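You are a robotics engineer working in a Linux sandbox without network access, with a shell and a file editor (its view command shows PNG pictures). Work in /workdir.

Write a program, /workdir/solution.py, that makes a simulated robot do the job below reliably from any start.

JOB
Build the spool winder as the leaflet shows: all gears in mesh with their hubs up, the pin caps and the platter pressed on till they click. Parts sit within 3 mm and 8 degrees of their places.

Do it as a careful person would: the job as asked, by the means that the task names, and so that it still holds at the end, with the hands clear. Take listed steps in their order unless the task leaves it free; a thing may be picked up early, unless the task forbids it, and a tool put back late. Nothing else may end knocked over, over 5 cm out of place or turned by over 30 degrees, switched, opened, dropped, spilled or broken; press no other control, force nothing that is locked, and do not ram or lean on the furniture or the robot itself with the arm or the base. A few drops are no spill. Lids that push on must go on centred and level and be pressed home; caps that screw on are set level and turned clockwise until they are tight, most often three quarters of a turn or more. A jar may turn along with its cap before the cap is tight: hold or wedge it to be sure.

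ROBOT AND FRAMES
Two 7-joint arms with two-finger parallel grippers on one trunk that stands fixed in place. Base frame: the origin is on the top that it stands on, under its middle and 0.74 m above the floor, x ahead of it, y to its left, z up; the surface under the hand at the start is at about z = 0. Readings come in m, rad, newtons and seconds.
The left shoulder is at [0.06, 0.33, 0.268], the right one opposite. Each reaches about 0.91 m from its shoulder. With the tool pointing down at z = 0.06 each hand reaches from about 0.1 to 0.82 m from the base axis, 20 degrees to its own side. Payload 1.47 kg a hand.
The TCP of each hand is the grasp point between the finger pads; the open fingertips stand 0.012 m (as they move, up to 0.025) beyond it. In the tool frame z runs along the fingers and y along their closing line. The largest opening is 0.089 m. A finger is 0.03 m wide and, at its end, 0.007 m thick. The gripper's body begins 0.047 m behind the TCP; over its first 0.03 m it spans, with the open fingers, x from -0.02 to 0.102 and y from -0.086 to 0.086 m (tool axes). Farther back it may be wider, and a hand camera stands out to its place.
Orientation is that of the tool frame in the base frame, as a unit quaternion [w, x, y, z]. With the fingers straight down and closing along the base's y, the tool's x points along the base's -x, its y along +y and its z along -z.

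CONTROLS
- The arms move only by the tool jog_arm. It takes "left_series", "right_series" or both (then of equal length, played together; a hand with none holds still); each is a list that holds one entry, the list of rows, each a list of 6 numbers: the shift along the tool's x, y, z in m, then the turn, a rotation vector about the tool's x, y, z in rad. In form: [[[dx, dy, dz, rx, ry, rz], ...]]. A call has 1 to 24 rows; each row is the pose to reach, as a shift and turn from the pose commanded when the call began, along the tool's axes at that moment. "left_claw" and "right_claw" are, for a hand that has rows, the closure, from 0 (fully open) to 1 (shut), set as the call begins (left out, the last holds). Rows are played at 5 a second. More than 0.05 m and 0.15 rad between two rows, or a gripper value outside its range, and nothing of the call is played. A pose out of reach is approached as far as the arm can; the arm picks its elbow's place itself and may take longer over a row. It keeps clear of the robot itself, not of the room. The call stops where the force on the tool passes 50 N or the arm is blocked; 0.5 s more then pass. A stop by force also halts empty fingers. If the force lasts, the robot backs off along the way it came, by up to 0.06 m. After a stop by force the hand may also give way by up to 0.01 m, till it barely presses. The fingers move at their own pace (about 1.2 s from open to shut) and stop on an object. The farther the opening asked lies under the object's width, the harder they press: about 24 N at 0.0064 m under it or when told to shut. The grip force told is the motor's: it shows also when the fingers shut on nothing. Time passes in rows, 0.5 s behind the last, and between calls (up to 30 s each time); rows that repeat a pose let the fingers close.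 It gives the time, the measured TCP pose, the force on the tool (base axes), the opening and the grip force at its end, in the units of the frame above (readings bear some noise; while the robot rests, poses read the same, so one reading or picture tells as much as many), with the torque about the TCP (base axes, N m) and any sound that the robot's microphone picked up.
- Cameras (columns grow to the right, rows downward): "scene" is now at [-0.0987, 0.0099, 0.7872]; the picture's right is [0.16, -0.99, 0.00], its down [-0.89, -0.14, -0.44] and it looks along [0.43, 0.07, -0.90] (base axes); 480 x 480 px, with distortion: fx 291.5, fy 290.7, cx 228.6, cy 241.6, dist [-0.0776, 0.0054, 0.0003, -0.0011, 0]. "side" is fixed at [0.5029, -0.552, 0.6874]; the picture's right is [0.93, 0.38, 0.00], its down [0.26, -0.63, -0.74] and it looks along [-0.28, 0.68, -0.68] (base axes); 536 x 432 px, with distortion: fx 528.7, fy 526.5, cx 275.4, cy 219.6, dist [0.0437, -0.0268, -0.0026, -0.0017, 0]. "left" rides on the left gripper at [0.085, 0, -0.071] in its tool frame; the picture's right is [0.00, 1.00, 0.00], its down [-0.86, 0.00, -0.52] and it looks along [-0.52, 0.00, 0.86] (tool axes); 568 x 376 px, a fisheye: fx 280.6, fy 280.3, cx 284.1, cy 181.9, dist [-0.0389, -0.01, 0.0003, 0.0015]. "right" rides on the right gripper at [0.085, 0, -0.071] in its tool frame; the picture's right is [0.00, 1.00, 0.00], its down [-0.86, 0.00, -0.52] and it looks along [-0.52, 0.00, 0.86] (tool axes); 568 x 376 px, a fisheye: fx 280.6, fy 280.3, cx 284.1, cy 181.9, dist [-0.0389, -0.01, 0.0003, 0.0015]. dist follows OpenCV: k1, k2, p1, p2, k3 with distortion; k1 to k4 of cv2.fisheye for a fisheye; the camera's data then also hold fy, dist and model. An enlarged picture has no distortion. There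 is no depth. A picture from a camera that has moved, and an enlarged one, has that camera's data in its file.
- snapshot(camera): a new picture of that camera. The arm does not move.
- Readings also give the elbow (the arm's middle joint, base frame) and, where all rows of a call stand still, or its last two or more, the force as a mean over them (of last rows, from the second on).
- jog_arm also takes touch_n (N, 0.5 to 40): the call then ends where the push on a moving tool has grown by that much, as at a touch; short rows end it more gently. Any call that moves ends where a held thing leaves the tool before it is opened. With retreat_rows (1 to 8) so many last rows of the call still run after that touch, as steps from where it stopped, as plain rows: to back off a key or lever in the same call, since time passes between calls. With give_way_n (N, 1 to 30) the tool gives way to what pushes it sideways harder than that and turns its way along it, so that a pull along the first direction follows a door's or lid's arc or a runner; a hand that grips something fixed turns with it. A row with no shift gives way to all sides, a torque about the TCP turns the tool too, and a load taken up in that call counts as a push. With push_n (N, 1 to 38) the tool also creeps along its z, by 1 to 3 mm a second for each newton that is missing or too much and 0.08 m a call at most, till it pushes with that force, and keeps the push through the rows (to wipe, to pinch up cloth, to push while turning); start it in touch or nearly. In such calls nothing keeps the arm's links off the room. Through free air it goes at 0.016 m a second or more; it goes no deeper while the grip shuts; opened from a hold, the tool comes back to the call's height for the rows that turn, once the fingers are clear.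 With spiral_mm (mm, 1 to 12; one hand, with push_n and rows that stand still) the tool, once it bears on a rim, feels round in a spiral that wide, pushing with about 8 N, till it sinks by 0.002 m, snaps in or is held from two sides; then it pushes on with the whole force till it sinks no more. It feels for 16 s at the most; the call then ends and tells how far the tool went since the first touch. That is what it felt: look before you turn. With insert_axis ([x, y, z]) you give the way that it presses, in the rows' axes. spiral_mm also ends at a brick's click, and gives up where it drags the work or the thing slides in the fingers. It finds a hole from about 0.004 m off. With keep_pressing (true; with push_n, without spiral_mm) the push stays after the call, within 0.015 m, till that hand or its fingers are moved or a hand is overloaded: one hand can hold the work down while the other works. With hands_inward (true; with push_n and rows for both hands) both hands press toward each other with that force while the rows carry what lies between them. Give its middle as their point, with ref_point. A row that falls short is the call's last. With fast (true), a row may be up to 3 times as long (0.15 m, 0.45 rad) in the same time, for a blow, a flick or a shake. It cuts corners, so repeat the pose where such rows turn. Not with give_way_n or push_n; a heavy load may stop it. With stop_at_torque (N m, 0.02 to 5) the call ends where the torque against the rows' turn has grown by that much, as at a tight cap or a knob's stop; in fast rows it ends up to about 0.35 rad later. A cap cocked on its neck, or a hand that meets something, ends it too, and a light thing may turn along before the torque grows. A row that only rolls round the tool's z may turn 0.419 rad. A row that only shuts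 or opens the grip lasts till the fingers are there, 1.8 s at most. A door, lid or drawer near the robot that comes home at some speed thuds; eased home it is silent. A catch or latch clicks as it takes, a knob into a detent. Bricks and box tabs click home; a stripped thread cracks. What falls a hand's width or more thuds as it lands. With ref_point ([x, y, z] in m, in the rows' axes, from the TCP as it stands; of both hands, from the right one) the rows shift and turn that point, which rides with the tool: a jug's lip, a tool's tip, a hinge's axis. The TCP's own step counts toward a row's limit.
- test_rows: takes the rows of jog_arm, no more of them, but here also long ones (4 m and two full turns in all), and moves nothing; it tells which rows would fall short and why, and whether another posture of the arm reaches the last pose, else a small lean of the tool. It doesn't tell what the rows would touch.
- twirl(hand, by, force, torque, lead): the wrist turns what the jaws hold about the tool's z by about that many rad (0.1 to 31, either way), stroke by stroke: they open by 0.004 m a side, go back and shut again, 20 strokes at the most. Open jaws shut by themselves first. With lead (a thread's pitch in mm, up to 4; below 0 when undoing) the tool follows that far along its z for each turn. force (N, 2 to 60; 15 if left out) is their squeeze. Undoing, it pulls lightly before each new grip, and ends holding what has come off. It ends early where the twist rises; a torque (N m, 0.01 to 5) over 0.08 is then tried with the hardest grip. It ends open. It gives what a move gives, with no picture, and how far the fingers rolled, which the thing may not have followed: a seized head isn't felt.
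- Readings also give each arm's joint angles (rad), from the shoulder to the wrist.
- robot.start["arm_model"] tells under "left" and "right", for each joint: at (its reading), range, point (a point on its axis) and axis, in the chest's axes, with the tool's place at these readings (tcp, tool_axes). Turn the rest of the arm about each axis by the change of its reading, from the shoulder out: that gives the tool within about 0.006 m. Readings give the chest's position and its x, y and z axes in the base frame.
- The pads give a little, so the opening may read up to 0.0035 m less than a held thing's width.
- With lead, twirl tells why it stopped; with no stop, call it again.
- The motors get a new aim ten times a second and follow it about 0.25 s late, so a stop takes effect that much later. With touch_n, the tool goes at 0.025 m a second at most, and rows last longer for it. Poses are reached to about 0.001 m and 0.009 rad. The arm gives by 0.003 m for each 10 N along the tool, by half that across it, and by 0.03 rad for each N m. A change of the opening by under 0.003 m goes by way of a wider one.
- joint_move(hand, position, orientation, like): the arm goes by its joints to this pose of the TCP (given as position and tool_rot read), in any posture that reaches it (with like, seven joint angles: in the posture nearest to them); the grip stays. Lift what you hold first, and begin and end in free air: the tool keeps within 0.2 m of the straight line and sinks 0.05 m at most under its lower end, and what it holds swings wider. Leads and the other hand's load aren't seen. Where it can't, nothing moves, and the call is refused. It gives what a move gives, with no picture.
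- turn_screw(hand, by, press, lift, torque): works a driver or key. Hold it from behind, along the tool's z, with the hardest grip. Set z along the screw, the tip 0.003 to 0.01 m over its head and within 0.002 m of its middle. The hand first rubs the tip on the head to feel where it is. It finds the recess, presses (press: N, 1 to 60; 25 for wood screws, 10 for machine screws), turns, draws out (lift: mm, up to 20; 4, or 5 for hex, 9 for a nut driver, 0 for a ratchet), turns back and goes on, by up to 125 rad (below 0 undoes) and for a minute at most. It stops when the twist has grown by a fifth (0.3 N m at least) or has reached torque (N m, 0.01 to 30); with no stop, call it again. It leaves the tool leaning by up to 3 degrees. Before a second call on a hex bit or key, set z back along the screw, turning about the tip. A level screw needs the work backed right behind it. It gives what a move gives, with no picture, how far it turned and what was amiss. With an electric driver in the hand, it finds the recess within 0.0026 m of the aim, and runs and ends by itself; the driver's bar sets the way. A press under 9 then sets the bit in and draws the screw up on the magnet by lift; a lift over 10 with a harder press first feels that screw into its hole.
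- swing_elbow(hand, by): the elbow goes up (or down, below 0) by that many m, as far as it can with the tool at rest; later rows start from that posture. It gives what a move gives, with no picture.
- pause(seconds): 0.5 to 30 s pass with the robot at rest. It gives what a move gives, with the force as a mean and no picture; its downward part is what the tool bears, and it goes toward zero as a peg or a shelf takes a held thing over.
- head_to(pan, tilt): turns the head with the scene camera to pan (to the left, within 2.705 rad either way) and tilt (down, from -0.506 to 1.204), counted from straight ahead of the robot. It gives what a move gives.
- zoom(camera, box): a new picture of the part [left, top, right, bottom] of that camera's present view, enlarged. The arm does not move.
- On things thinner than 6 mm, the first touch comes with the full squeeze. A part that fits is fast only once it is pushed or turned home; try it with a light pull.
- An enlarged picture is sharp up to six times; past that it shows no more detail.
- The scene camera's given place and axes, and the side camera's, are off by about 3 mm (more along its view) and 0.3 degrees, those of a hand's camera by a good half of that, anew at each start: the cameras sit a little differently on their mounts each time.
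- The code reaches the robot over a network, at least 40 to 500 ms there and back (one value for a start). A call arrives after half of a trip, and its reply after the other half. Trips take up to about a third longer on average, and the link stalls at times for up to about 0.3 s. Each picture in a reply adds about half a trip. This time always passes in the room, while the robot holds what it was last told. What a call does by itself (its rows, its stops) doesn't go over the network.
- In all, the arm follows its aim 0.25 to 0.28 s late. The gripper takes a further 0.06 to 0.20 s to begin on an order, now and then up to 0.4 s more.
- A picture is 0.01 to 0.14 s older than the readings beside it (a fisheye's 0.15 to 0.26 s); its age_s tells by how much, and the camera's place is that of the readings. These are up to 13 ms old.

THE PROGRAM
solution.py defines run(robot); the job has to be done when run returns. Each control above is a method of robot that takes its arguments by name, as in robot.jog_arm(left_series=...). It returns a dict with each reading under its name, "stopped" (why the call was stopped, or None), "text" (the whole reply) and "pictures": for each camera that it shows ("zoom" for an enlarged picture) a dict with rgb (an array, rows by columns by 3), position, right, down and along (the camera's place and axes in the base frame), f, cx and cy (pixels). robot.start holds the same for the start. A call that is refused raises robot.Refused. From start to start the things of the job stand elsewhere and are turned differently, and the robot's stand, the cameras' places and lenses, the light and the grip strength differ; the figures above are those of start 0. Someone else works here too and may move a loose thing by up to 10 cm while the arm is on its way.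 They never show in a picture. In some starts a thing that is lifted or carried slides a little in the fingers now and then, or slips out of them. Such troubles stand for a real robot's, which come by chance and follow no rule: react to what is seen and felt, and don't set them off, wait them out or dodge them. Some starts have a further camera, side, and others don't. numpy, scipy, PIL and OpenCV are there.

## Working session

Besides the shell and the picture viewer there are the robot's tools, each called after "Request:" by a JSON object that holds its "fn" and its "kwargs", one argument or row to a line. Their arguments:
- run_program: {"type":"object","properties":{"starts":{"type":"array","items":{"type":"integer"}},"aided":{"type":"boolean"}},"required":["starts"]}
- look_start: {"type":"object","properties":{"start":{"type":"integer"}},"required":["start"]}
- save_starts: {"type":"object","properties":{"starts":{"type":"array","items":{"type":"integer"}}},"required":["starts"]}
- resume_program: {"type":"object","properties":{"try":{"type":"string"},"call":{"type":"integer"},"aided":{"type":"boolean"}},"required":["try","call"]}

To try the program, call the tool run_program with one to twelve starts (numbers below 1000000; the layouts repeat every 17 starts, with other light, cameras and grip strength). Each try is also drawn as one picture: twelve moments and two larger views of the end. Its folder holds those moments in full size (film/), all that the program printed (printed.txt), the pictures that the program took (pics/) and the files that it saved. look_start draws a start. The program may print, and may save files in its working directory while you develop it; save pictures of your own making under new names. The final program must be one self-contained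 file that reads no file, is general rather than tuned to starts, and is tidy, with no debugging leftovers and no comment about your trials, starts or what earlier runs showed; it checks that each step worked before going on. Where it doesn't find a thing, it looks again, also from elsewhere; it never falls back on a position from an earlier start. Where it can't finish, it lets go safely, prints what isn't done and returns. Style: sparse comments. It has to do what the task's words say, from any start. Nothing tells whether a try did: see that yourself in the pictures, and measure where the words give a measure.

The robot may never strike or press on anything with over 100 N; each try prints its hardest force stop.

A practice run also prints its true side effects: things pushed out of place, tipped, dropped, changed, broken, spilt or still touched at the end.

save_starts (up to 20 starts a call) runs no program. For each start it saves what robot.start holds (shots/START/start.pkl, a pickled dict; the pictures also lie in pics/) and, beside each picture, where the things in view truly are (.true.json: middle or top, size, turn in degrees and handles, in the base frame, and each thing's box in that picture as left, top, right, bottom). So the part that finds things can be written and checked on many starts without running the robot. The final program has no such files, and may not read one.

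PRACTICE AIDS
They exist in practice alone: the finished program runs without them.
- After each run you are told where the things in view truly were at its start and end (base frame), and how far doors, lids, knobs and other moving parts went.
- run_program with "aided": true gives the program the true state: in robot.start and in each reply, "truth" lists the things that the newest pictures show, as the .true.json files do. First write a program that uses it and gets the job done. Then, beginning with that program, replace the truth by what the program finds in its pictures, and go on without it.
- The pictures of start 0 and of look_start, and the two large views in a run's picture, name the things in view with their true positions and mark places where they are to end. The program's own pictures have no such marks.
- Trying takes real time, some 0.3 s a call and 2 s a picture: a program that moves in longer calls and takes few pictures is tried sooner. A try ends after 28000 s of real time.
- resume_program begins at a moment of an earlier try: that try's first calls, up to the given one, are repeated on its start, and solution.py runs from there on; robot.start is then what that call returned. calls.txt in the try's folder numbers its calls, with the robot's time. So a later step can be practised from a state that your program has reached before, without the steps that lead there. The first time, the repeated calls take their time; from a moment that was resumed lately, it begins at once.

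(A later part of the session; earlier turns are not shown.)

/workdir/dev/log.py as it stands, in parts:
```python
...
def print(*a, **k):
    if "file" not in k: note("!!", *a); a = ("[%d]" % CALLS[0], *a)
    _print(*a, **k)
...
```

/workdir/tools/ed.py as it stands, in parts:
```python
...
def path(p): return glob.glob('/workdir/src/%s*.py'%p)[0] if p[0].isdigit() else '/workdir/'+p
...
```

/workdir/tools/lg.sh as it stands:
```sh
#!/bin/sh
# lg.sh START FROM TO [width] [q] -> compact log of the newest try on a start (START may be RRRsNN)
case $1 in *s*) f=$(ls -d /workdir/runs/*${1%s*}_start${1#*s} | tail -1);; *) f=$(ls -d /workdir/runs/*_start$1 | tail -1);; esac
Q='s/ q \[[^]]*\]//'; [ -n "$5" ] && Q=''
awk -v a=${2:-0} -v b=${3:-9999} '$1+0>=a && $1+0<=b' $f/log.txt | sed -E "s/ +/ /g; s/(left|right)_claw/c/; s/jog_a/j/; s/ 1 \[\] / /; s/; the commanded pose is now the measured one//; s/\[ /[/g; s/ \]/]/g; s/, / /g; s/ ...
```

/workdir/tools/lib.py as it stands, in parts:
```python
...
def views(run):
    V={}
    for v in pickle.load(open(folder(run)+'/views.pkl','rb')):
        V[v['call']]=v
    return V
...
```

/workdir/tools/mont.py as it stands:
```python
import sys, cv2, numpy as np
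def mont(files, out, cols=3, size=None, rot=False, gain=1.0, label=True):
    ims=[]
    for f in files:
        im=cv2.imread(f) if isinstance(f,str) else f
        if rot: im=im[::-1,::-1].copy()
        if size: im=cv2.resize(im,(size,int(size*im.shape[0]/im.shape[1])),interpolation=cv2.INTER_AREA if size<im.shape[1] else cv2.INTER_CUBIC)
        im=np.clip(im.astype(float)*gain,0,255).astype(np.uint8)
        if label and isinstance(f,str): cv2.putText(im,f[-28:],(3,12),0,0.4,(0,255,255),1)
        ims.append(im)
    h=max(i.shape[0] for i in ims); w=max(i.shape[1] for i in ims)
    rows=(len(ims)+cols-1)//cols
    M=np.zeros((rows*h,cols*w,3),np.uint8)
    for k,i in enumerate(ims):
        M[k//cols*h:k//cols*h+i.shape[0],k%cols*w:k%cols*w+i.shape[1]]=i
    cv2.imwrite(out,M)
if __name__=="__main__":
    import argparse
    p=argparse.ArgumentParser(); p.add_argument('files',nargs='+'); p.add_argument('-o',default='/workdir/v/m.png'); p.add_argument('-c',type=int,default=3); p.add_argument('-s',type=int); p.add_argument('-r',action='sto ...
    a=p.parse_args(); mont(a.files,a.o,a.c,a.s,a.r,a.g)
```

Request:
{"fn": "run_program", "kwargs": {
  "starts": [102,103,104,105,113,114,115,117],
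  "aided": true
}}

```text
start 102: the program ran to its end; ended at 1743 s after 1119 calls; force stops 0; side effects: none; picture: runs/027_start102/film.png
truly, at the start (base frame, m): winder base middle [0.309, 0.028, 0.041], turned 131.0 degrees; sun gear middle [0.227, -0.131, 0.01], turned 107.0 degrees; bronze bush middle [0.146, -0.238, 0.01], turned -35.0 degrees; planet gear middle [0.451, 0.047, 0.01], turned -19.0 degrees; bronze bush middle [0.118, 0.001, 0.01], turned -107.0 degrees; planet gear middle [0.233, -0.227, 0.01], turned 93.0 degrees; bronze bush middle [0.227, 0.208, 0.01], turned 23.0 degrees; planet gear middle [0.365, -0.154, 0.01], turned -165.0 degrees; ring gear middle [0.133, 0.212, 0.017], turned 8.0 degrees; pin cap middle [0.129, -0.043, 0.006], turned -74.0 degrees; pin cap middle [0.181, -0.032, 0.006], turned 52.0 degrees; pin cap middle [0.412, 0.158, 0.006], turned 168.0 degrees; spool platter middle [0.365, 0.301, 0.024], turned -1.0 degrees; spool winder leaflet middle [0.592, 0.111, 0.133], turned -90.0 degrees
truly, at the end (base frame, m): winder base middle [0.179, 0.001, 0.041], turned 159.0 degrees; sun gear middle [0.177, -0.003, 0.064], turned 135.0 degrees; bronze bush middle [0.158, 0.02, 0.064], turned -120.0 degrees; planet gear middle [0.206, 0.001, 0.064], turned -72.0 degrees; bronze bush middle [0.206, 0.001, 0.064], turned 46.0 degrees; planet gear middle [0.157, 0.019, 0.064], turned -68.0 degrees; bronze bush middle [0.166, -0.031, 0.064], turned 92.0 degrees; planet gear middle [0.167, -0.031, 0.064], turned 141.0 degrees; ring gear middle [0.133, 0.212, 0.017], turned 8.0 degrees; pin cap middle [0.207, 0.001, 0.08], turned -6.0 degrees; pin cap middle [0.166, -0.031, 0.08], turned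 60.0 degrees; pin cap middle [0.064, -0.328, 0.006], turned -29.0 degrees; spool platter middle [0.365, 0.301, 0.024], turned -1.0 degrees
[87] bush: INJECTED
[166] bush: INJECTED
[182] bush: the bush slipped out of the fingers
[261] planet gear: INJECTED
[358] planet gear: INJECTED
[417] planet gear: INJECTED
[468] pin cap: INJECTED
[804] pin cap: no pin cap was found
[927] pin cap: no pin cap was found
[957] pin cap: no hand can get at the place
[957] pin cap: no hand can get at the place
[979] pin cap: no hand can get at the place
[979] pin cap: no hand can get at the place
[1006] pin cap: the pin cap is no longer where it was
[1116] pin cap: the pin cap is no longer where it was
[1119] not done: 1 x pin cap
[1119] not done: 1 x ring gear
[1119] not done: 1 x platter
[1119] calls 1119 time 1742.4 cpu 687 MB 322

start 103: the program ran to its end; ended at 836 s after 566 calls; force stops 0; side effects: none; picture: runs/027_start103/film.png
truly, at the start (base frame, m): winder base middle [0.377, 0.386, 0.041], turned 5.0 degrees; sun gear middle [0.414, 0.105, 0.01], turned 70.0 degrees; bronze bush middle [0.392, 0.181, 0.01], turned 150.0 degrees; planet gear middle [0.112, 0.121, 0.01], turned -112.0 degrees; bronze bush middle [0.21, 0.323, 0.01], turned 104.0 degrees; planet gear middle [0.494, 0.34, 0.01], turned 22.0 degrees; bronze bush middle [0.211, 0.354, 0.01], turned 127.0 degrees; planet gear middle [0.456, 0.233, 0.01], turned 5.0 degrees; ring gear middle [0.165, 0.486, 0.017], turned -38.0 degrees; pin cap middle [0.173, 0.213, 0.006], turned -63.0 degrees; pin cap middle [0.31, 0.147, 0.006], turned -5.0 degrees; pin cap middle [0.279, 0.096, 0.006], turned 142.0 degrees; spool platter middle [0.368, 0.588, 0.024], turned -61.0 degrees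; radio module middle [0.403, -0.082, 0.019], turned -96.0 degrees; relay middle [0.403, -0.139, 0.012], turned -83.0 degrees; blade fuse middle [0.403, -0.199, 0.014], turned -90.0 degrees
truly, at the end (base frame, m): winder base middle [0.378, 0.386, 0.041], turned 5.0 degrees; sun gear middle [0.377, 0.391, 0.064], turned 83.0 degrees; bronze bush middle [0.405, 0.378, 0.064], turned -178.0 degrees; planet gear middle [0.353, 0.374, 0.064], turned -55.0 degrees; bronze bush middle [0.353, 0.374, 0.064], turned 163.0 degrees; planet gear middle [0.405, 0.379, 0.064], turned 126.0 degrees; bronze bush middle [0.374, 0.421, 0.064], turned 145.0 degrees; planet gear middle [0.374, 0.421, 0.064], turned 36.0 degrees; ring gear middle [0.377, 0.391, 0.071], turned -49.0 degrees; pin cap middle [0.353, 0.374, 0.08], turned 111.0 degrees; pin cap middle [0.375, 0.421, 0.08], turned -16.0 degrees; pin cap middle [0.404, 0.378, 0.08], turned 100.0 degrees; spool platter middle [0.377, 0.391, 0.106], turned -115.0 degrees
[143] bush: INJECTED
[163] bush: the left arm declines the way
[173] bush: no hand can get at the place
[302] planet gear: INJECTED
[342] planet gear: the right arm declines the way
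[451] pin cap: INJECTED
[566] calls 566 time 835.5 cpu 202 MB 945

start 104: the program ran to its end; ended at 1539 s after 999 calls; force stops 0; side effects: none; picture: runs/027_start104/film.png
truly, at the start (base frame, m): winder base middle [0.289, 0.177, 0.041], turned -178.0 degrees; sun gear middle [0.252, -0.09, 0.01], turned -147.0 degrees; bronze bush middle [0.216, -0.041, 0.01], turned -75.0 degrees; planet gear middle [0.405, -0.179, 0.01], turned -16.0 degrees; bronze bush middle [0.372, 0.037, 0.01], turned -81.0 degrees; planet gear middle [0.162, 0.177, 0.01], turned 7.0 degrees; bronze bush middle [0.588, -0.086, 0.01], turned -6.0 degrees; planet gear middle [0.431, 0.008, 0.01], turned 7.0 degrees; ring gear middle [0.219, 0.37, 0.017], turned 126.0 degrees; pin cap middle [0.419, 0.073, 0.006], turned 53.0 degrees; pin cap middle [0.357, -0.083, 0.006], turned 104.0 degrees; pin cap middle [0.224, 0.063, 0.006], turned -67.0 degrees; spool platter middle [0.38, 0.367, 0.024], turned -169.0 degrees; spool winder leaflet middle [0.636, 0.156, 0.133], turned -88.0 degrees; radio module middle [0.403, -0.282, 0.019], turned -96.0 degrees; relay middle [0.403, -0.339, 0.012], turned -83.0 degrees
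truly, at the end (base frame, m): winder base middle [0.298, -0.013, 0.041], turned -179.0 degrees; sun gear middle [0.298, -0.018, 0.064], turned -132.0 degrees; bronze bush middle [0.324, -0.003, 0.064], turned -129.0 degrees; planet gear middle [0.324, -0.003, 0.064], turned -62.0 degrees; bronze bush middle [0.299, -0.048, 0.064], turned -170.0 degrees; planet gear middle [0.273, -0.004, 0.064], turned 0.0 degrees; bronze bush middle [0.273, -0.004, 0.064], turned 83.0 degrees; planet gear middle [0.299, -0.049, 0.064], turned 151.0 degrees; ring gear middle [0.299, -0.019, 0.071], turned 176.0 degrees; pin cap middle [0.272, -0.003, 0.08], turned -99.0 degrees; pin cap middle [0.299, -0.048, 0.08], turned 153.0 degrees; pin cap middle [0.324, -0.003, 0.08], turned -138.0 degrees; spool platter middle [0.299, -0.019, 0.106], turned 61.0 degrees
[54] bush: the bush is no longer where it was
[71] bush: INJECTED
[100] bush: the bush slipped out of the fingers
[212] bush: INJECTED
[324] planet gear: INJECTED
[379] pin cap: INJECTED
[462] pin cap: INJECTED
[661] pin cap: no pin cap was found
[767] pin cap: no pin cap was found
[799] pin cap: the pin cap is no longer where it was
[827] pin cap: the pin cap is no longer where it was
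[879] pin cap: INJECTED
[999] calls 999 time 1538.8 cpu 404 MB 373

start 105: the program ran to its end; ended at 524 s after 362 calls; force stops 0; side effects: none; picture: runs/027_start105/film.png
truly, at the start (base frame, m): winder base middle [0.145, -0.087, 0.041], turned 172.0 degrees; sun gear middle [0.575, -0.157, 0.01], turned -114.0 degrees; bronze bush middle [0.393, 0.054, 0.01], turned -136.0 degrees; planet gear middle [0.335, 0.203, 0.01], turned -61.0 degrees; bronze bush middle [0.235, 0.116, 0.01], turned 161.0 degrees; planet gear middle [0.395, -0.214, 0.01], turned -137.0 degrees; bronze bush middle [0.241, -0.265, 0.01], turned -67.0 degrees; planet gear middle [0.325, -0.019, 0.01], turned -161.0 degrees; ring gear middle [0.274, 0.346, 0.017], turned 145.0 degrees; pin cap middle [0.379, 0.091, 0.006], turned -35.0 degrees; pin cap middle [0.433, 0.065, 0.006], turned -35.0 degrees; pin cap middle [0.452, 0.006, 0.006], turned -146.0 degrees; spool platter middle [0.444, 0.323, 0.024], turned 162.0 degrees; spool winder leaflet middle [0.647, 0.106, 0.133], turned -88.0 degrees; radio module middle [0.403, -0.332, 0.019], turned -96.0 degrees; relay middle [0.403, -0.389, 0.012], turned -83.0 degrees
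truly, at the end (base frame, m): winder base middle [0.207, -0.126, 0.041], turned -179.0 degrees; sun gear middle [0.207, -0.131, 0.064], turned -43.0 degrees; bronze bush middle [0.207, -0.161, 0.064], turned -30.0 degrees; planet gear middle [0.335, 0.203, 0.01], turned -61.0 degrees; bronze bush middle [0.181, -0.116, 0.064], turned 56.0 degrees; planet gear middle [0.046, -0.242, 0.014], turned -172.0 degrees; bronze bush middle [0.233, -0.116, 0.064], turned -63.0 degrees; planet gear middle [0.325, -0.019, 0.01], turned -161.0 degrees; ring gear middle [0.274, 0.346, 0.017], turned 145.0 degrees; pin cap middle [0.379, 0.091, 0.006], turned -35.0 degrees; pin cap middle [0.433, 0.065, 0.006], turned -35.0 degrees; pin cap middle [0.452, 0.006, 0.006], turned -146.0 degrees; spool platter middle [0.444, 0.323, 0.024], turned 162.0 degrees
[49] sun gear: INJECTED
[87] bush: INJECTED
[143] bush: INJECTED
[232] planet gear: INJECTED
[240] planet gear: no hand can get at the place
[251] planet gear: no hand can get at the place
[251] planet gear: no hand can get at the place
[271] planet gear: no hand can get at the place
[271] planet gear: no hand can get at the place
[328] planet gear: no hand can get at the place
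[328] planet gear: no hand can get at the place
[339] planet gear: no hand can get at the place
[339] planet gear: no hand can get at the place
[350] planet gear: no hand can get at the place
[350] planet gear: no hand can get at the place
[362] not done: 3 x planet gear
[362] not done: 3 x pin cap
[362] not done: 1 x ring gear
[362] not done: 1 x platter
[362] calls 362 time 524.2 cpu 100 MB 319

start 113: the program ran to its end; ended at 895 s after 469 calls; force stops 0; side effects: none; picture: runs/027_start113/film.png
truly, at the start (base frame, m): winder base middle [0.314, 0.171, 0.041], turned 89.0 degrees; sun gear middle [0.171, 0.241, 0.01], turned -162.0 degrees; bronze bush middle [0.316, 0.031, 0.01], turned -164.0 degrees; planet gear middle [0.451, 0.185, 0.01], turned -77.0 degrees; bronze bush middle [0.408, 0.128, 0.01], turned -88.0 degrees; planet gear middle [0.452, 0.027, 0.01], turned -140.0 degrees; bronze bush middle [0.112, 0.059, 0.01], turned 177.0 degrees; planet gear middle [0.342, -0.147, 0.01], turned 72.0 degrees; ring gear middle [0.243, 0.399, 0.017], turned 9.0 degrees; pin cap middle [0.409, -0.145, 0.006], turned -97.0 degrees; pin cap middle [0.506, 0.189, 0.006], turned 162.0 degrees; pin cap middle [0.461, 0.136, 0.006], turned -49.0 degrees; spool platter middle [0.402, 0.396, 0.024], turned 96.0 degrees; spool winder leaflet middle [0.641, 0.195, 0.133], turned -93.0 degrees; radio module middle [0.403, -0.282, 0.019], turned -96.0 degrees
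truly, at the end (base frame, m): winder base middle [0.16, 0.169, 0.041], turned 37.0 degrees; sun gear middle [0.157, 0.174, 0.064], turned 82.0 degrees; bronze bush middle [0.145, 0.146, 0.064], turned 75.0 degrees; planet gear middle [0.451, 0.185, 0.01], turned -77.0 degrees; bronze bush middle [0.139, 0.198, 0.064], turned 174.0 degrees; planet gear middle [0.452, 0.027, 0.01], turned -140.0 degrees; bronze bush middle [0.029, 0.021, 0.006], turned 106.0 degrees; planet gear middle [0.342, -0.147, 0.01], turned 72.0 degrees; ring gear middle [0.243, 0.399, 0.017], turned 9.0 degrees; pin cap middle [0.409, -0.145, 0.006], turned -97.0 degrees; pin cap middle [0.506, 0.189, 0.006], turned 162.0 degrees; pin cap middle [0.461, 0.136, 0.006], turned -49.0 degrees; spool platter middle [0.402, 0.396, 0.024], turned 96.0 degrees
[38] sun gear: INJECTED
[135] bush: INJECTED
[191] bush: INJECTED
[256] bush: INJECTED
[304] bush: the bush is no longer where it was
[317] bush: the bush is no longer where it was
[322] bush: the bush is no longer where it was
[331] bush: the bush is no longer where it was
[390] bush: no bush was found
[468] bush: no way was found for the left arm
[468] bush: no way was found for the left arm
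[468] bush: no way was found for the left arm
[468] bush: no way was found for the left arm
[469] not done: 1 x bush
[469] not done: 3 x planet gear
[469] not done: 3 x pin cap
[469] not done: 1 x ring gear
[469] not done: 1 x platter
[469] calls 469 time 894.5 cpu 305 MB 1121

start 114: the program ran to its end; ended at 2033 s after 1119 calls; force stops 0; side effects: none; picture: runs/027_start114/film.png
truly, at the start (base frame, m): winder base middle [0.202, 0.054, 0.041], turned 104.0 degrees; sun gear middle [0.36, 0.059, 0.01], turned 131.0 degrees; bronze bush middle [0.302, -0.173, 0.01], turned 135.0 degrees; planet gear middle [0.142, -0.121, 0.01], turned 140.0 degrees; bronze bush middle [0.402, -0.083, 0.01], turned 150.0 degrees; planet gear middle [0.394, -0.004, 0.01], turned 14.0 degrees; bronze bush middle [0.317, -0.204, 0.01], turned -32.0 degrees; planet gear middle [0.25, -0.118, 0.01], turned -93.0 degrees; ring gear middle [0.181, 0.217, 0.017], turned -8.0 degrees; pin cap middle [0.257, -0.243, 0.006], turned 41.0 degrees; pin cap middle [0.461, -0.181, 0.006], turned -169.0 degrees; pin cap middle [0.297, -0.069, 0.006], turned -41.0 degrees; spool platter middle [0.371, 0.346, 0.024], turned 123.0 degrees; spool winder leaflet middle [0.596, 0.075, 0.133], turned -90.0 degrees; radio module middle [0.353, -0.332, 0.019], turned -96.0 degrees; relay middle [0.353, -0.389, 0.012], turned -83.0 degrees
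truly, at the end (base frame, m): winder base middle [0.217, -0.118, 0.041], turned 147.0 degrees; sun gear middle [0.214, -0.122, 0.064], turned -73.0 degrees; bronze bush middle [0.244, -0.124, 0.064], turned -2.0 degrees; planet gear middle [0.198, -0.148, 0.064], turned -95.0 degrees; bronze bush middle [0.2, -0.096, 0.064], turned -72.0 degrees; planet gear middle [0.2, -0.096, 0.064], turned -7.0 degrees; bronze bush middle [0.198, -0.148, 0.064], turned -47.0 degrees; planet gear middle [0.243, -0.124, 0.064], turned -127.0 degrees; ring gear middle [0.181, 0.217, 0.017], turned -8.0 degrees; pin cap middle [0.2, -0.096, 0.08], turned 89.0 degrees; pin cap middle [0.265, 0.049, 0.009], turned 57.0 degrees; pin cap middle [0.244, -0.124, 0.08], turned 26.0 degrees; spool platter middle [0.371, 0.346, 0.024], turned 123.0 degrees
[46] sun gear: INJECTED
[53] sun gear: no hand can get at the place
[94] bush: INJECTED
[152] bush: INJECTED
[231] planet gear: INJECTED
[366] planet gear: the left arm declines the way
[366] planet gear: no way was found for the left arm
[413] pin cap: INJECTED
[491] pin cap: INJECTED
[715] pin cap: no pin cap was found
[827] pin cap: no pin cap was found
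[964] pin cap: no pin cap was found
[1106] pin cap: no pin cap was found
[1119] not done: 1 x pin cap
[1119] not done: 1 x ring gear
[1119] not done: 1 x platter
[1119] calls 1119 time 2033.0 cpu 880 MB 341

start 115: the program ran to its end; ended at 1193 s after 715 calls; force stops 0; side effects: none; picture: runs/027_start115/film.png
truly, at the start (base frame, m): winder base middle [0.286, 0.236, 0.041], turned 46.0 degrees; sun gear middle [0.423, 0.312, 0.01], turned -93.0 degrees; bronze bush middle [0.402, 0.06, 0.01], turned -41.0 degrees; planet gear middle [0.265, -0.03, 0.01], turned -169.0 degrees; bronze bush middle [0.319, 0.109, 0.01], turned 1.0 degrees; planet gear middle [0.033, 0.13, 0.01], turned 143.0 degrees; bronze bush middle [0.512, 0.019, 0.01], turned 3.0 degrees; planet gear middle [0.37, 0.373, 0.01], turned -99.0 degrees; ring gear middle [0.176, 0.449, 0.017], turned 122.0 degrees; pin cap middle [0.363, 0.083, 0.006], turned 126.0 degrees; pin cap middle [0.474, 0.446, 0.006], turned -87.0 degrees; pin cap middle [0.478, 0.187, 0.006], turned -72.0 degrees; spool platter middle [0.374, 0.516, 0.024], turned 9.0 degrees; spool winder leaflet middle [0.632, 0.296, 0.133], turned -90.0 degrees; radio module middle [0.403, -0.182, 0.019], turned -96.0 degrees; relay middle [0.403, -0.239, 0.012], turned -83.0 degrees
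truly, at the end (base frame, m): winder base middle [0.291, 0.23, 0.041], turned 45.0 degrees; sun gear middle [0.288, 0.234, 0.064], turned -30.0 degrees; bronze bush middle [0.317, 0.241, 0.064], turned -4.0 degrees; planet gear middle [0.28, 0.205, 0.064], turned -135.0 degrees; bronze bush middle [0.267, 0.255, 0.064], turned -16.0 degrees; planet gear middle [0.267, 0.255, 0.064], turned -104.0 degrees; bronze bush middle [0.28, 0.205, 0.064], turned -14.0 degrees; planet gear middle [0.317, 0.241, 0.064], turned 105.0 degrees; ring gear middle [0.288, 0.233, 0.071], turned 120.0 degrees; pin cap middle [0.317, 0.241, 0.08], turned 178.0 degrees; pin cap middle [0.267, 0.255, 0.08], turned 94.0 degrees; pin cap middle [0.28, 0.205, 0.08], turned 112.0 degrees; spool platter middle [0.288, 0.233, 0.106], turned -135.0 degrees
[57] sun gear: INJECTED
[139] bush: INJECTED
[209] bush: INJECTED
[246] bush: the right arm met something
[319] planet gear: INJECTED
[420] pin cap: INJECTED
[459] pin cap: INJECTED
[529] pin cap: INJECTED
[715] calls 715 time 1192.5 cpu 270 MB 401

start 117: the program ran to its end; ended at 1305 s after 670 calls; force stops 0; side effects: none; picture: runs/027_start117/film.png
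truly, at the start (base frame, m): winder base middle [0.203, 0.172, 0.041], turned -149.0 degrees; sun gear middle [0.309, -0.049, 0.01], turned -27.0 degrees; bronze bush middle [0.514, -0.114, 0.01], turned -14.0 degrees; planet gear middle [0.475, -0.028, 0.01], turned 114.0 degrees; bronze bush middle [0.297, 0.03, 0.01], turned -13.0 degrees; planet gear middle [0.435, 0.066, 0.01], turned -37.0 degrees; bronze bush middle [0.224, -0.022, 0.01], turned 148.0 degrees; planet gear middle [0.351, -0.183, 0.01], turned -3.0 degrees; ring gear middle [0.209, 0.371, 0.017], turned 121.0 degrees; pin cap middle [0.355, 0.099, 0.006], turned 41.0 degrees; pin cap middle [0.231, 0.019, 0.006], turned -138.0 degrees; pin cap middle [0.153, -0.047, 0.006], turned 26.0 degrees; spool platter middle [0.424, 0.368, 0.024], turned 140.0 degrees; spool winder leaflet middle [0.642, 0.161, 0.133], turned -90.0 degrees
truly, at the end (base frame, m): winder base middle [0.203, 0.172, 0.041], turned -149.0 degrees; sun gear middle [0.206, 0.168, 0.064], turned -137.0 degrees; bronze bush middle [0.176, 0.168, 0.064], turned -115.0 degrees; planet gear middle [0.22, 0.142, 0.064], turned 90.0 degrees; bronze bush middle [0.221, 0.142, 0.064], turned 50.0 degrees; planet gear middle [0.177, 0.167, 0.064], turned -148.0 degrees; bronze bush middle [0.22, 0.194, 0.064], turned -86.0 degrees; planet gear middle [0.22, 0.194, 0.064], turned -84.0 degrees; ring gear middle [0.205, 0.168, 0.071], turned 76.0 degrees; pin cap middle [0.221, 0.142, 0.08], turned 99.0 degrees; pin cap middle [0.176, 0.167, 0.08], turned 170.0 degrees; pin cap middle [0.22, 0.194, 0.08], turned 169.0 degrees; spool platter middle [0.205, 0.168, 0.106], turned -30.0 degrees
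[61] bush: INJECTED
[146] bush: INJECTED
[206] planet gear: INJECTED
[249] pin cap: INJECTED
[267] pin cap: the pin cap slipped out of the fingers
[304] pin cap: the pin cap does not sit in the fingers as it did
[306] pin cap: the pin cap does not sit in the fingers as it did
[349] pin cap: INJECTED
[364] pin cap: a pose is out of reach
[415] pin cap: the pin cap slipped out of the fingers
[487] pin cap: INJECTED
[670] calls 670 time 1305.0 cpu 261 MB 334
```

```bash
cd /workdir; F="any_grip\|!!\|TOUCH\|fallen\|push_n"; tools/lg.sh 27s113 250 335 170 | grep "$F" | head -40; echo; tools/lg.sh 27s114 488 620 150 | grep "$F" | head -24
```

```text
 256 482 !! bush: INJECTED
 262 488 fallen bush [26.69 52.83 6.01] t90 q0.14 False TRUE [29. 21. 6.] y106.0 t90 z-0.002
 263 488 fallen bush [29.55 36.06 6.] t90 q0.14 False TRUE [29. 21. 6.] y106.0 t90 z-0.002
 264 488 fallen bush [43.95 18.97 6.] t90 q0.18 False TRUE [29. 21. 6.] y106.0 t90 z-0.002
 267 497 fallen bush [28.4 53.69 6.02] t90 q0.13 False TRUE [29. 21. 6.] y106.0 t90 z-0.002
 268 497 fallen bush [328. 181. 10.] t0 q0.00 True TRUE [324. 146. 64.] y127.0 t0 z0.054
 268 497 fallen bush [323.4 156.33 68.1] t64 q0.29 P True TRUE [324. 146. 64.] y127.0 t0 z0.054
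 269 497 fallen bush [324. 202. 10.] t0 q0.00 True TRUE [279. 172. 64.] y-134.0 t0 z0.054
 269 497 fallen bush [313.42 160.96 105.86] t98 q0.32 P True TRUE [324. 146. 64.] y127.0 t0 z0.054
 279 530 fallen bush [8.5 -57.46 6.] t90 q0.12 False TRUE [29. 21. 6.] y106.0 t90 z-0.002
 288 544 fallen bush [215.25 369.18 6.] t90 q0.29 True TRUE [279. 172. 64.] y-134.0 t0 z0.054
 288 544 fallen bush [215.68 372.15 7.79] t94 q0.31 P True TRUE [279. 172. 64.] y-134.0 t0 z0.054
 289 544 fallen bush [194.8 404.57 5.96] t90 q0.15 False TRUE [279. 172. 64.] y-134.0 t0 z0.054
 289 544 fallen bush [194.37 403.59 4.2] t75 q0.27 P False TRUE [279. 172. 64.] y-134.0 t0 z0.054
 290 544 fallen bush [215.27 425.38 6.01] t90 q0.20 True TRUE [279. 172. 64.] y-134.0 t0 z0.054
 290 544 fallen bush [216.32 417.02 10.45] t75 q0.30 P True TRUE [279. 172. 64.] y-134.0 t0 z0.054
 291 544 fallen bush [181.99 438.32 6.] t90 q0.14 False TRUE [279. 172. 64.] y-134.0 t0 z0.054
 301 582 fallen bush [542.98 259.07 6.32] t91 q0.42 True TRUE [324. 146. 64.] y127.0 t0 z0.054
 301 582 == any_grip bush (553.0 259.1 6.0 y179.8 t89.2) inf w12 o24 RAKE
 304 594 !! bush: the bush is no longer where it was
 307 598 fallen bush [543.52 337.75 5.8] t90 q0.20 True TRUE [324. 146. 64.] y127.0 t0 z0.054
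 308 598 fallen bush [538.24 291.23 6.01] t90 q0.18 True TRUE [324. 146. 64.] y127.0 t0 z0.054
 309 598 fallen bush [538.26 268.73 6.1] t90 q0.20 True TRUE [324. 146. 64.] y127.0 t0 z0.054
 310 598 fallen bush [538.13 239.32 5.84] t90 q0.23 True TRUE [324. 146. 64.] y127.0 t0 z0.054
 311 598 fallen bush [538.3 260.65 6.17] t90 q0.23 True TRUE [324. 146. 64.] y127.0 t0 z0.054
 314 613 fallen bush [537.48 306.73 6.] t90 q0.24 True TRUE [324. 146. 64.] y127.0 t0 z0.054
 315 613 fallen bush [542.07 291.54 6.14] t89 q0.35 True TRUE [324. 146. 64.] y127.0 t0 z0.054
 315 613 == any_grip bush (552.1 291.2 6.0 y177.9 t88.8) inf w12 o24 
 317 623 !! bush: the bush is no longer where it was
 320 626 fallen bush [539.94 337.03 5.9] t90 q0.43 True TRUE [324. 146. 64.] y127.0 t0 z0.054
 320 626 == any_grip bush (549.9 336.5 6.0 y178.1 t89.7) inf w12 o24 
 322 633 !! bush: the bush is no longer where it was
 325 635 fallen bush [574.88 440.49 6.01] t90 q0.19 True TRUE [324. 146. 64.] y127.0 t0 z0.054
 326 635 fallen bush [539.89 349.92 6.13] t90 q0.27 True TRUE [324. 146. 64.] y127.0 t0 z0.054
 327 635 fallen bush [539.84 331.75 5.91] t90 q0.36 True TRUE [324. 146. 64.] y127.0 t0 z0.054
 327 635 == any_grip bush (549.8 331.7 6.0 y-179.9 t89.8) 36.1 w12 o24 
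 331 651 !! bush: the bush is no longer where it was

 491 909 !! pin cap: INJECTED
 498 915 fallen pin cap [63.46 48.4 9.21] t88 q0.22 True TRUE [171. 21. 80.] y22.0 t0 z0.074
 498 915 fallen pin cap [111.56 51.55 77.85] t127 q0.26 P True TRUE [171. 21. 80.] y22.0 t0 z0.074
 499 915 fallen pin cap [149.59 111.57 9.2] t88 q0.13 True TRUE [204. 86. 9.] y16.0 t90 z-0.002
 499 915 fallen pin cap [176.83 105.02 64.6] t78 q0.23 P True TRUE [204. 86. 9.] y16.0 t90 z-0.002
 500 915 fallen pin cap [101.7 68.4 6.] t0 q0.00 True TRUE [204. 86. 9.] y16.0 t90 z-0.002
 500 915 fallen pin cap [152.67 70.88 80.34] t113 q0.21 P True TRUE [171. 21. 80.] y22.0 t0 z0.074
 501 915 fallen pin cap [64.4 36.15 9.2] t88 q0.20 True TRUE [171. 21. 80.] y22.0 t0 z0.074
 501 915 fallen pin cap [107.24 40.83 71.09] t127 q0.28 P True TRUE [171. 21. 80.] y22.0 t0 z0.074
 502 915 fallen pin cap [119.07 109.83 9.21] t88 q0.24 True TRUE [204. 86. 9.] y16.0 t90 z-0.002
 502 915 fallen pin cap [150.95 102.88 65.51] t79 q0.26 P True TRUE [204. 86. 9.] y16.0 t90 z-0.002
 506 962 fallen pin cap [63.62 49.81 9.21] t88 q0.21 True TRUE [171. 21. 80.] y22.0 t0 z0.074
 506 962 fallen pin cap [114.9 49.9 83.62] t126 q0.27 P True TRUE [171. 21. 80.] y22.0 t0 z0.074
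 507 962 fallen pin cap [145.51 110.31 9.2] t88 q0.24 True TRUE [204. 86. 9.] y16.0 t90 z-0.002
 507 962 fallen pin cap [177.22 106.06 67.4] t76 q0.21 P True TRUE [204. 86. 9.] y16.0 t90 z-0.002
 508 962 fallen pin cap [103. 68. 6.] t0 q0.00 True TRUE [204. 86. 9.] y16.0 t90 z-0.002
 508 962 fallen pin cap [134.17 65.23 70.07] t88 q0.19 P True TRUE [171. 21. 80.] y22.0 t0 z0.074
 509 962 fallen pin cap [64.54 37.3 9.2] t88 q0.22 True TRUE [171. 21. 80.] y22.0 t0 z0.074
 509 962 fallen pin cap [112.62 44.86 80.03] t126 q0.24 P True TRUE [171. 21. 80.] y22.0 t0 z0.074
 510 962 fallen pin cap [132.52 111.39 9.2] t88 q0.26 True TRUE [204. 86. 9.] y16.0 t90 z-0.002
 510 962 fallen pin cap [145.56 103.15 67.96] t80 q0.37 P False TRUE [204. 86. 9.] y16.0 t90 z-0.002
 514 1010 fallen pin cap [64.43 52.59 9.21] t88 q0.23 True TRUE [171. 21. 80.] y22.0 t0 z0.074
 514 1010 fallen pin cap [110.5 46.1 77.93] t126 q0.24 P True TRUE [171. 21. 80.] y22.0 t0 z0.074
 515 1010 fallen pin cap [150.1 115.08 9.21] t88 q0.27 True TRUE [204. 86. 9.] y16.0 t90 z-0.002
```

```bash
cd /workdir && tools/lg.sh 27s114 715 1119 150 | grep "!!\|approach\|survey\|touch_n: 15" | head -60; tools/lg.sh 27s114 965 1119 150 | grep "fallen" | awk '/TRUE \[26/' | head; python3 - <<'E'
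import sys; sys.path[:0]=['tools']
from lib import *
V=views('27s114');last=None
for c,v in V.items():
    t=[(t['name'][:3],tuple(np.round(t['centre'],2))) for t in v['truth'] if t['name'] in('pin cap',) and t['centre'][2]<.02]
    if c>490 and t and t!=last: print(c,np.array(t[0][1]));last=t
E
```

```text
 715 1378 == approach left inf (500.0 590.0 250.0 y0.0 t180.0) [-2.16 -1.86 0.39 1.67 2.07 2.71 -0.16]
 715 1378 == approach left inf (220.0 590.0 250.0 y0.0 t180.0) [2.73 -0.61 -1.19 2.02 2.57 -1.4 -1.42]
 715 1378 !! pin cap: no pin cap was found
 715 1378 == survey for [pin cap]
 784 1408 == approach right 0.3 (211.8 46.5 250.0 y0.0 t180.0) [1.19 -0.24 0. 2.14 0. 1.24 1.19]
 794 1434 == approach right 0.2 (482.4 27.6 250.0 y-45.0 t180.0) [0.7 0.26 -0. 1.56 0. 1.32 1.49]
 798 1468 == approach right 0.2 (220.0 70.0 250.0 y0.0 t180.0) [1.19 -0.16 0. 2.06 0. 1.24 1.19]
 805 1474 == approach left 1.8 (440.0 270.0 250.0 y-90.0 t180.0) [0.87 -0.51 -0.85 2.19 -0.39 1.33 1.76]
 812 1511 == approach left 9.5 (220.0 330.0 250.0 y0.0 t180.0) [0.89 -1.37 -0.4 2.66 -0.41 1.82 0.7]
 815 1531 == approach right 0.1 (482.4 -147.6 250.0 y45.0 t180.0) [0.41 -0.06 0. 1.96 0. 1.24 -0.38]
 824 1546 == approach right 0.4 (202.4 -147.6 250.0 y45.0 t180.0) [0.91 -0.89 0. 2.59 0. 1.44 0.12]
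 827 1558 == approach left inf (500.0 590.0 250.0 y0.0 t180.0) [-2.16 -1.86 0.39 1.67 2.07 2.71 -0.16]
 827 1558 == approach left inf (220.0 590.0 250.0 y0.0 t180.0) [2.73 -0.61 -1.19 2.02 2.57 -1.4 -1.42]
 827 1558 !! pin cap: no pin cap was found
 827 1558 == approach right 5.2 (168.2 21.8 100.0 y-70.9 t180.0) [1.27 -0.27 -0. 2.49 0. 0.91 2.51]
 832 1585 j r 24 [46.67 -173.85 -0.] {touch_n: 15} -> [349.9 37.1 98.8] F [-1.5 0.6 0.1] w 0.0182 24.1 
 835 1590 == survey for [base pin cap]
 924 1621 == approach right 0.4 (360.5 75.8 250.0 y45.0 t180.0) [0.93 0.09 -0. 1.78 0. 1.27 0.15]
 935 1652 == approach left 0.4 (482.4 27.6 250.0 y-45.0 t180.0) [-0.62 0.14 -0. 1.72 0. 1.28 0.16]
 941 1689 == approach right 0.7 (202.4 27.6 250.0 y-45.0 t180.0) [1.19 -0.31 -0. 2.21 0. 1.25 1.98]
 948 1718 == approach left 3.3 (440.0 270.0 250.0 y-90.0 t180.0) [0.87 -0.51 -0.85 2.19 -0.39 1.33 1.76]
 954 1752 == approach left 12.5 (220.0 330.0 250.0 y0.0 t180.0) [0.89 -1.37 -0.4 2.66 -0.41 1.82 0.7]
 957 1773 == approach left 0.8 (440.0 -130.0 250.0 y90.0 t180.0) [-0.88 0.43 0. 1.32 -0. 1.39 -2.45]
 961 1785 == approach left 1.0 (220.0 -190.0 250.0 y0.0 t180.0) [-1.27 0.23 -0. 1.61 0. 1.31 -1.27]
 964 1788 == approach left inf (500.0 590.0 250.0 y0.0 t180.0) [-2.16 -1.86 0.39 1.67 2.07 2.71 -0.16]
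 964 1788 == approach left inf (220.0 590.0 250.0 y0.0 t180.0) [2.73 -0.61 -1.19 2.02 2.57 -1.4 -1.42]
 964 1788 !! pin cap: no pin cap was found
 964 1788 == survey for [pin cap]
1064 1823 == approach right 1.2 (360.3 -7.2 250.0 y-45.0 t180.0) [0.82 -0.12 -0. 2.03 0. 1.24 1.61]
1074 1856 == approach right 0.8 (482.4 112.4 250.0 y45.0 t180.0) [0.81 0.5 -0. 1.22 0. 1.42 0.02]
1081 1890 == approach right 0.5 (202.4 112.4 250.0 y45.0 t180.0) [1.26 -0.04 0. 1.94 0. 1.24 0.47]
1087 1922 == approach left 2.3 (500.0 330.0 250.0 y0.0 t180.0) [1.4 -0.45 -1.19 2.01 -0.43 1.33 0.35]
1094 1959 == approach left 10.3 (220.0 330.0 250.0 y0.0 t180.0) [0.89 -1.37 -0.4 2.66 -0.41 1.82 0.7]
1098 1976 == approach right 0.2 (482.4 -232.4 250.0 y-45.0 t180.0) [0.23 -0.15 0. 2.05 0. 1.24 1.01]
1104 1991 == approach right 1.6 (202.4 -147.6 250.0 y45.0 t180.0) [1.44 -0.96 -0.35 2.57 -0.29 1.5 0.47]
1106 1996 == approach left inf (500.0 590.0 250.0 y0.0 t180.0) [-2.16 -1.86 0.39 1.67 2.07 2.71 -0.16]
1106 1996 == approach left inf (220.0 590.0 250.0 y0.0 t180.0) [2.73 -0.61 -1.19 2.02 2.57 -1.4 -1.42]
1106 1996 !! pin cap: no pin cap was found
1106 1996 == approach left 3.8 (301.8 14.9 100.0 y41.0 t180.0) [-0.92 -0.17 -0. 2.4 0. 0.91 -1.63]
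1112 2020 j l 24 [-183.72 48.46 0.] {touch_n: 15} -> [198.5 -146.8 100.5] F [-1.2 1.4 0.4] w 0.0077 24.3 
1119 2033 !! not done: 1 x pin cap
1119 2033 !! not done: 1 x ring gear
1119 2033 !! not done: 1 x platter
1119 2033 !! calls 1119 time 2033.0 cpu 880 MB 341
1070 1856 fallen pin cap [313.88 95.25 6.] t0 q0.00 True TRUE [264. 50. 9.] y56.0 t90 z-0.002
1071 1856 fallen pin cap [300.45 138.29 9.2] t88 q0.22 True TRUE [264. 50. 9.] y56.0 t90 z-0.002
1073 1856 fallen pin cap [262.88 128.25 6.] t0 q0.00 True TRUE [264. 50. 9.] y56.0 t90 z-0.002
1074 1856 fallen pin cap [178.88 131.25 6.] t0 q0.00 True TRUE [264. 50. 9.] y56.0 t90 z-0.002
1077 1890 fallen pin cap [298. -23. 6.] t0 q0.00 True TRUE [264. 50. 9.] y56.0 t90 z-0.002
1078 1890 fallen pin cap [294. 52. 6.] t0 q0.00 True TRUE [264. 50. 9.] y56.0 t90 z-0.002
1079 1890 fallen pin cap [277. 103. 6.] t0 q0.00 True TRUE [264. 50. 9.] y56.0 t90 z-0.002
1081 1890 fallen pin cap [329. 67. 6.] t0 q0.00 True TRUE [264. 50. 9.] y56.0 t90 z-0.002
1084 1922 fallen pin cap [286. 73. 6.] t0 q0.00 True TRUE [264. 50. 9.] y56.0 t90 z-0.002
1086 1922 fallen pin cap [320. 102. 6.] t0 q0.00 True TRUE [264. 50. 9.] y56.0 t90 z-0.002
496 [ 0.26 -0.24  0.01]
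553 [ 0.25 -0.24  0.01]
562 [0.2  0.09 0.01]
836 [0.26 0.05 0.01]
```

```bash
cd /workdir && tools/lg.sh 27s113 455 469 230 q | grep -v "fallen\| fit" | tail -14; echo;  tools/lg.sh 27s114 350 370 230 q | grep -v "fallen\| fit"; echo; tools/lg.sh 27s117 296 310 200; echo;  tools/lg.sh 27s117 355 366 200 q| grep -v " fit"
```

```text
 468 866 == any_grip bush (-20.6 496.1 0.0 y0.0 t0.0) 40.6 w12 o24 
 468 866 == approach left 40.6 (-25.9 493.1 38.5 y-150.0 t148.0) [-2.39 0.11 -0.98 2.45 2.82 -1.07 2.6]
 468 866 !! bush: no way was found for the left arm
 468 866 ===== bush
 468 866 == any_grip bush (-20.6 496.1 0.0 y0.0 t0.0) 45.7 w12 o24 
 468 866 == approach left 45.7 (-19.9 496.8 37.4 y-135.0 t164.0) [-2.83 -0.48 -0.6 2.7 2.58 -1.09 2.48]
 468 866 !! bush: no way was found for the left arm
 469 894 joint l -> [351.1 329.5 603.9] F [0.3 0.5 -1.1] w 0.0173 0.1 q [0. -0.7 0. 1.7 0. 1.6 0.] 
 469 894 !! not done: 1 x bush
 469 894 !! not done: 3 x planet gear
 469 894 !! not done: 3 x pin cap
 469 894 !! not done: 1 x ring gear
 469 894 !! not done: 1 x platter
 469 894 !! calls 469 time 894.5 cpu 305 MB 1121

 350 652 j l 7 [0. 0. -135.08] -> [142.9 -122.1 170.4] F [-0.2 0.2 0.4] w 0.0207 24.4 q [1.21 0.03 0.18 2.18 -0. 0.93 0.11] 
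 350 652 == approach left load 15.9 (123.3 47.3 90.0 y24.8 t178.8) [0.32 -0.5 -1.32 2.31 2.55 -1.05 2.06]
 351 654 joint l -> [227.3 -171.7 245.9] F [0.3 0.2 1.2] w 0.0207 24.7 q [1.16 -0.05 0.15 2.18 -0.39 0.66 -0.2] 
 352 656 joint l -> [260.2 -204.9 333.] F [-0.4 -1.1 -0.8] w 0.0207 23.8 q [0.74 -0.15 0.5 2.2 -0.74 0.37 -0.52] 
 353 657 joint l -> [241.8 -221.2 386.] F [-0.1 0.1 0.2] w 0.0207 23.6 q [0.49 -0.23 0.66 2.21 -1.13 0.1 -0.82] 
 354 657 joint_move REFUSED it found no way there; nothing moved [0.25 -0.32 0.83 2.22 -1.48 -0.18 -1.15]
 355 660 joint l -> [443.6 -63.6 503.] F [-0.4 -0.4 0.5] w 0.0204 23.7 q [0.35 -0.36 0.48 2.06 -0.82 0.52 -0.59] 
 356 662 joint l -> [384.1 -136.5 501.4] F [0.4 0.6 0.4] w 0.0204 24.3 q [0.23 -0.38 0.63 2.11 -1.17 0.21 -0.88] 
 357 664 joint l -> [300.2 -183.2 433.1] F [1.4 2.3 -3.3] w 0.0204 23.8 q [0.09 -0.41 0.81 2.16 -1.55 -0.1 -1.14] 
 358 664 joint_move REFUSED it found no way there; nothing moved [-0.05 -0.44 0.99 2.21 -1.86 -0.42 -1.47]
 359 664 joint_move REFUSED it found no way there; nothing moved [-0.08 -0.47 0.96 2.19 -1.85 -0.37 -1.44]
 360 664 joint_move REFUSED it found no way there; nothing moved [-0.06 -0.45 0.97 2.2 -1.87 -0.39 -1.45]
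 361 666 joint l -> [422.4 -92.9 549.1] F [-0.4 0.2 0.5] w 0.0204 24.1 q [0.06 -0.46 0.66 2.07 -1.29 0.21 -0.91] 
 362 668 joint l -> [485.8 50.5 626.6] F [-0.1 0.3 -0.5] w 0.0204 24.1 q [0.03 -0.53 0.52 2. -0.98 0.51 -0.73] 
 363 669 joint l -> [487.7 192.9 652.6] F [-0.4 0.1 -0.8] w 0.0204 23.4 q [0.02 -0.58 0.36 1.91 -0.71 0.83 -0.52] 
 364 671 joint l -> [479.6 49.8 649.1] F [-0.1 0.2 -0.2] w 0.0204 24.2 q [-0.04 -0.56 0.56 1.98 -1.07 0.46 -0.84] 
 365 673 joint l -> [419.1 -92. 554.3] F [-0.4 0.2 0.3] w 0.0204 23.9 q [-0.1 -0.54 0.74 2.06 -1.48 0.09 -1.11] 
 366 673 joint_move REFUSED it found no way there; nothing moved [-0.18 -0.53 0.94 2.15 -1.81 -0.3 -1.45]
 366 673 !! planet gear: the left arm declines the way
 366 673 == approach left load 23.6 (124.2 46.8 90.0 y-5.2 t178.8) [-2.89 -1.73 1.02 2.59 1.16 1.97 -2.3]
 366 673 !! planet gear: no way was found for the left arm
 366 673 == approach left load 1.6 (416.9 22.0 36.0 y-63.8 t178.8) [-0.71 0.09 -0. 2.1 0. 0.97 0.4]
 367 680 joint l -> [483.9 -39.9 527.5] F [-0.5 -0.1 0.2] w 0.0204 24.0 q [0.1 -0.38 0.56 2.08 -1.13 0.31 -0.92] 
 368 682 joint l -> [522.3 -0.8 422.8] F [0.8 0.4 0.2] w 0.0204 24.0 q [0.3 -0.22 0.38 2.09 -0.74 0.52 -0.75] 
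 369 683 joint l -> [498.8 17. 285.9] F [1.2 -0.1 -0.1] w 0.0204 24.3 q [0.33 -0.07 0.36 2.09 -0.35 0.74 -0.59] 
 370 684 joint l -> [418.3 19.9 169.7] F [0.6 0.4 -0.2] w 0.0204 24.1 q [0.64 0.09 0.08 2.1 -0.01 0.97 -0.39] 

 296 540 fit pin cap (405.2 73.8 0.0 y2.0 t0.0) q0.26
 296 540 fit pin cap (405.3 74.9 -0.0 y2.0 t0.0) q0.63
 296 540 fit pin cap (405.3 74.9 -0.0 y2.0 t0.0) q0.63
 297 543 j r 9 [0.3 1.03 125.95] {c: 0.66} -> [405.4 74.8 43.4] F [-0.2 0.7 -0.1] w 0.0299 0.0 
 298 543 fit pin cap (405.2 74.6 -0.2 y2.0 t0.0) q0.59
 298 543 fit pin cap (405.2 74.5 -0.2 y2.0 t0.0) q0.59
 298 543 fit pin cap (405.2 74.5 -0.2 y2.0 t0.0) q0.59
 299 545 j r 5 [-0.03 -0.37 17.] {touch_n: 5} -> [405.6 74.8 26.4] F [-0.4 0.2 -0.1] w 0.0299 0.1 
 300 547 j r 1 [0. 0. 0.] {c: 1.0} -> [405.2 74.8 26.] F [0.0 -0.1 0.2] w 0.0176 28.5 
 301 547 fit pin cap (404.9 74.7 0.0 y2.0 t0.2) q0.22
 301 547 fit pin cap (404.7 74.3 0.0 y2.0 t0.4) q0.38
 301 547 fit pin cap (404.4 74.4 0.0 y2.0 t0.3) q0.36
 301 547 grasp (0.5 -0.5 26.0 y164.8 t179.8) [404.63 74.34 6.] TRUE [406. 75. 6.] y47.0 t0 z0.0
 302 550 j r 8 [0. 0. -142.95] -> [404.3 74. 170.1] F [0.7 -0.2 0.7] w 0.0138 24.5 
 302 550 == approach right load 5.2 (223.4 141.6 101.0 y120.9 t179.8) [1.22 0.16 0.01 2.03 -0. 0.96 -0.87]
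 303 553 joint r -> [223.2 141.2 169.8] F [0.6 0.7 0.4] w 0.0138 24.4 
 304 553 fit pin cap (222.3 141.4 143.8 y-43.7 t0.3) q0.01
 304 553 fit pin cap (219.7 139.6 143.8 y-43.7 t0.4) q0.06
 304 553 fit pin cap (215.1 142.4 143.8 y-43.7 t0.4) q0.13
 304 553 fit pin cap (215.0 142.4 144.0 y-43.7 t0.9) q0.13
 304 553 !! pin cap: the pin cap does not sit in the fingers as it did
 304 553 == approach right load 5.8 (223.4 141.6 101.0 y120.9 t179.8) [1.22 0.16 0.01 2.03 -0. 0.96 -0.87]
 305 554 joint r -> [223.7 141.1 169.9] F [-0.7 0.1 -0.9] w 0.0138 24.7 
 306 554 fit pin cap (222.8 141.5 143.9 y-43.7 t0.3) q0.01
 306 554 fit pin cap (220.5 139.1 143.9 y-43.7 t0.4) q0.06
 306 554 fit pin cap (215.6 142.3 143.9 y-43.7 t0.4) q0.12
 306 554 fit pin cap (215.6 142.3 144.1 y-43.7 t0.7) q0.13
 306 554 !! pin cap: the pin cap does not sit in the fingers as it did
 306 554 == approach right load 6.3 (432.1 46.8 27.1 y14.8 t179.8) [0.8 0.25 -0.01 1.9 0. 0.99 0.53]
 307 559 joint r -> [431.7 46.2 169.3] F [0.5 0.2 -0.1] w 0.0138 24.0 
 308 562 j r 9 [0.04 0.01 127.91] -> [431.1 47. 42.] F [-0.3 0.3 0.4] w 0.0138 24.2 
 309 566 j r 20 [-0.08 -0.01 30.] {touch_n: 3} -> [432.2 46.2 23.4] F [0.1 -0.7 0.3] w 0.0138 24.5 TOUCH 
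 310 567 j r 1 [0. 0. 0.] {c: 0.75} -> [432.4 46.9 25.1] F [1.1 0.0 2.9] w 0.0225 0.2 

 356 645 fallen pin cap [163.5 216.8 6.] t0 q0.00 True TRUE [182. 191. 60.] y83.0 t180 z0.054
 356 645 fallen pin cap [182.87 191.91 59.] t179 q0.73 P True TRUE [182. 191. 60.] y83.0 t180 z0.054
 356 645 == found [(pin c 148 -46 0) (platt 424 367 0) (ring  209 372 0) (pin c 183 191 66)] (207.0 167.8 0.0 y121.1 t0.0) missing []
 356 645 == any_grip pin cap (183.2 191.4 66.1 y180.0 t179.4) 38.1 w18 o23 
 356 645 == approach left 38.1 (183.2 188.5 84.1 y-90.8 t148.5) [-0.33 -0.48 -0.83 2.58 -0.06 1.38 0.59]
 357 659 joint r -> [340.6 32.4 358.3] F [-0.1 -0.1 -0.8] w 0.0224 0.0 q [0.9 -0.14 0.02 1.84 -0.01 1.35 1.53] 
 358 660 joint r -> [373.3 -27.5 308.9] F [0.2 -0.2 -0.1] w 0.0224 0.2 q [0.82 -0.08 -0.05 1.88 -0. 1.42 1.55] 
 359 663 joint r -> [407.6 -207.9 516.2] F [1.2 0.5 -0.2] w 0.0224 0.0 q [0.36 -0.49 -0.01 1.77 -0.02 1.52 0.56] 
 360 665 joint r -> [350.4 -330.1 603.1] F [0.5 -0.5 -0.8] w 0.0224 0.0 q [0. -0.7 -0. 1.7 -0. 1.6 -0.] 
 361 668 joint l -> [182.3 143.1 157.] F [0.3 0.0 -0.2] w 0.0169 0.1 q [0.36 -0.47 0.8 2.58 0.05 1.38 -0.58] 
 363 671 j l 5 [0.56 0.81 66.82] {c: 0.74} -> [181.8 174.2 101.6] F [-0.3 -0.9 7.0] w 0.0228 0.3 q [0.36 -0.43 0.82 2.75 0.04 1.18 -0.56] 
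 364 672 j l 1 [-2.48 -0.37 3.3] {c: 0.74} -> [182.4 180.8 97.] F [-0.1 -0.5 1.2] w 0.0228 0.1 q [0.36 -0.43 0.82 2.77 0.04 1.17 -0.56] 
 364 672 !! pin cap: a pose is out of reach
 365 674 j l 4 [0. 0. -20.] -> [182.3 170.8 114.6] F [-0.2 0.2 0.3] w 0.0228 0.1 q [0.37 -0.45 0.8 2.72 0.04 1.23 -0.56] 
 366 676 j l 3 [-0. 0. -56.] -> [181. 140.6 162.9] F [0.1 -0.3 0.3] w 0.0228 0.0 q [0.38 -0.46 0.79 2.56 0.04 1.4 -0.56] 
 366 676 == any_grip pin cap (182.4 190.8 66.0 y179.9 t179.6) 44.2 w18 o23 
 366 676 == approach left 44.2 (182.6 186.7 83.9 y92.2 t145.6) [-1.56 -0.25 0.35 2.52 0.25 1.45 -2.95]
```

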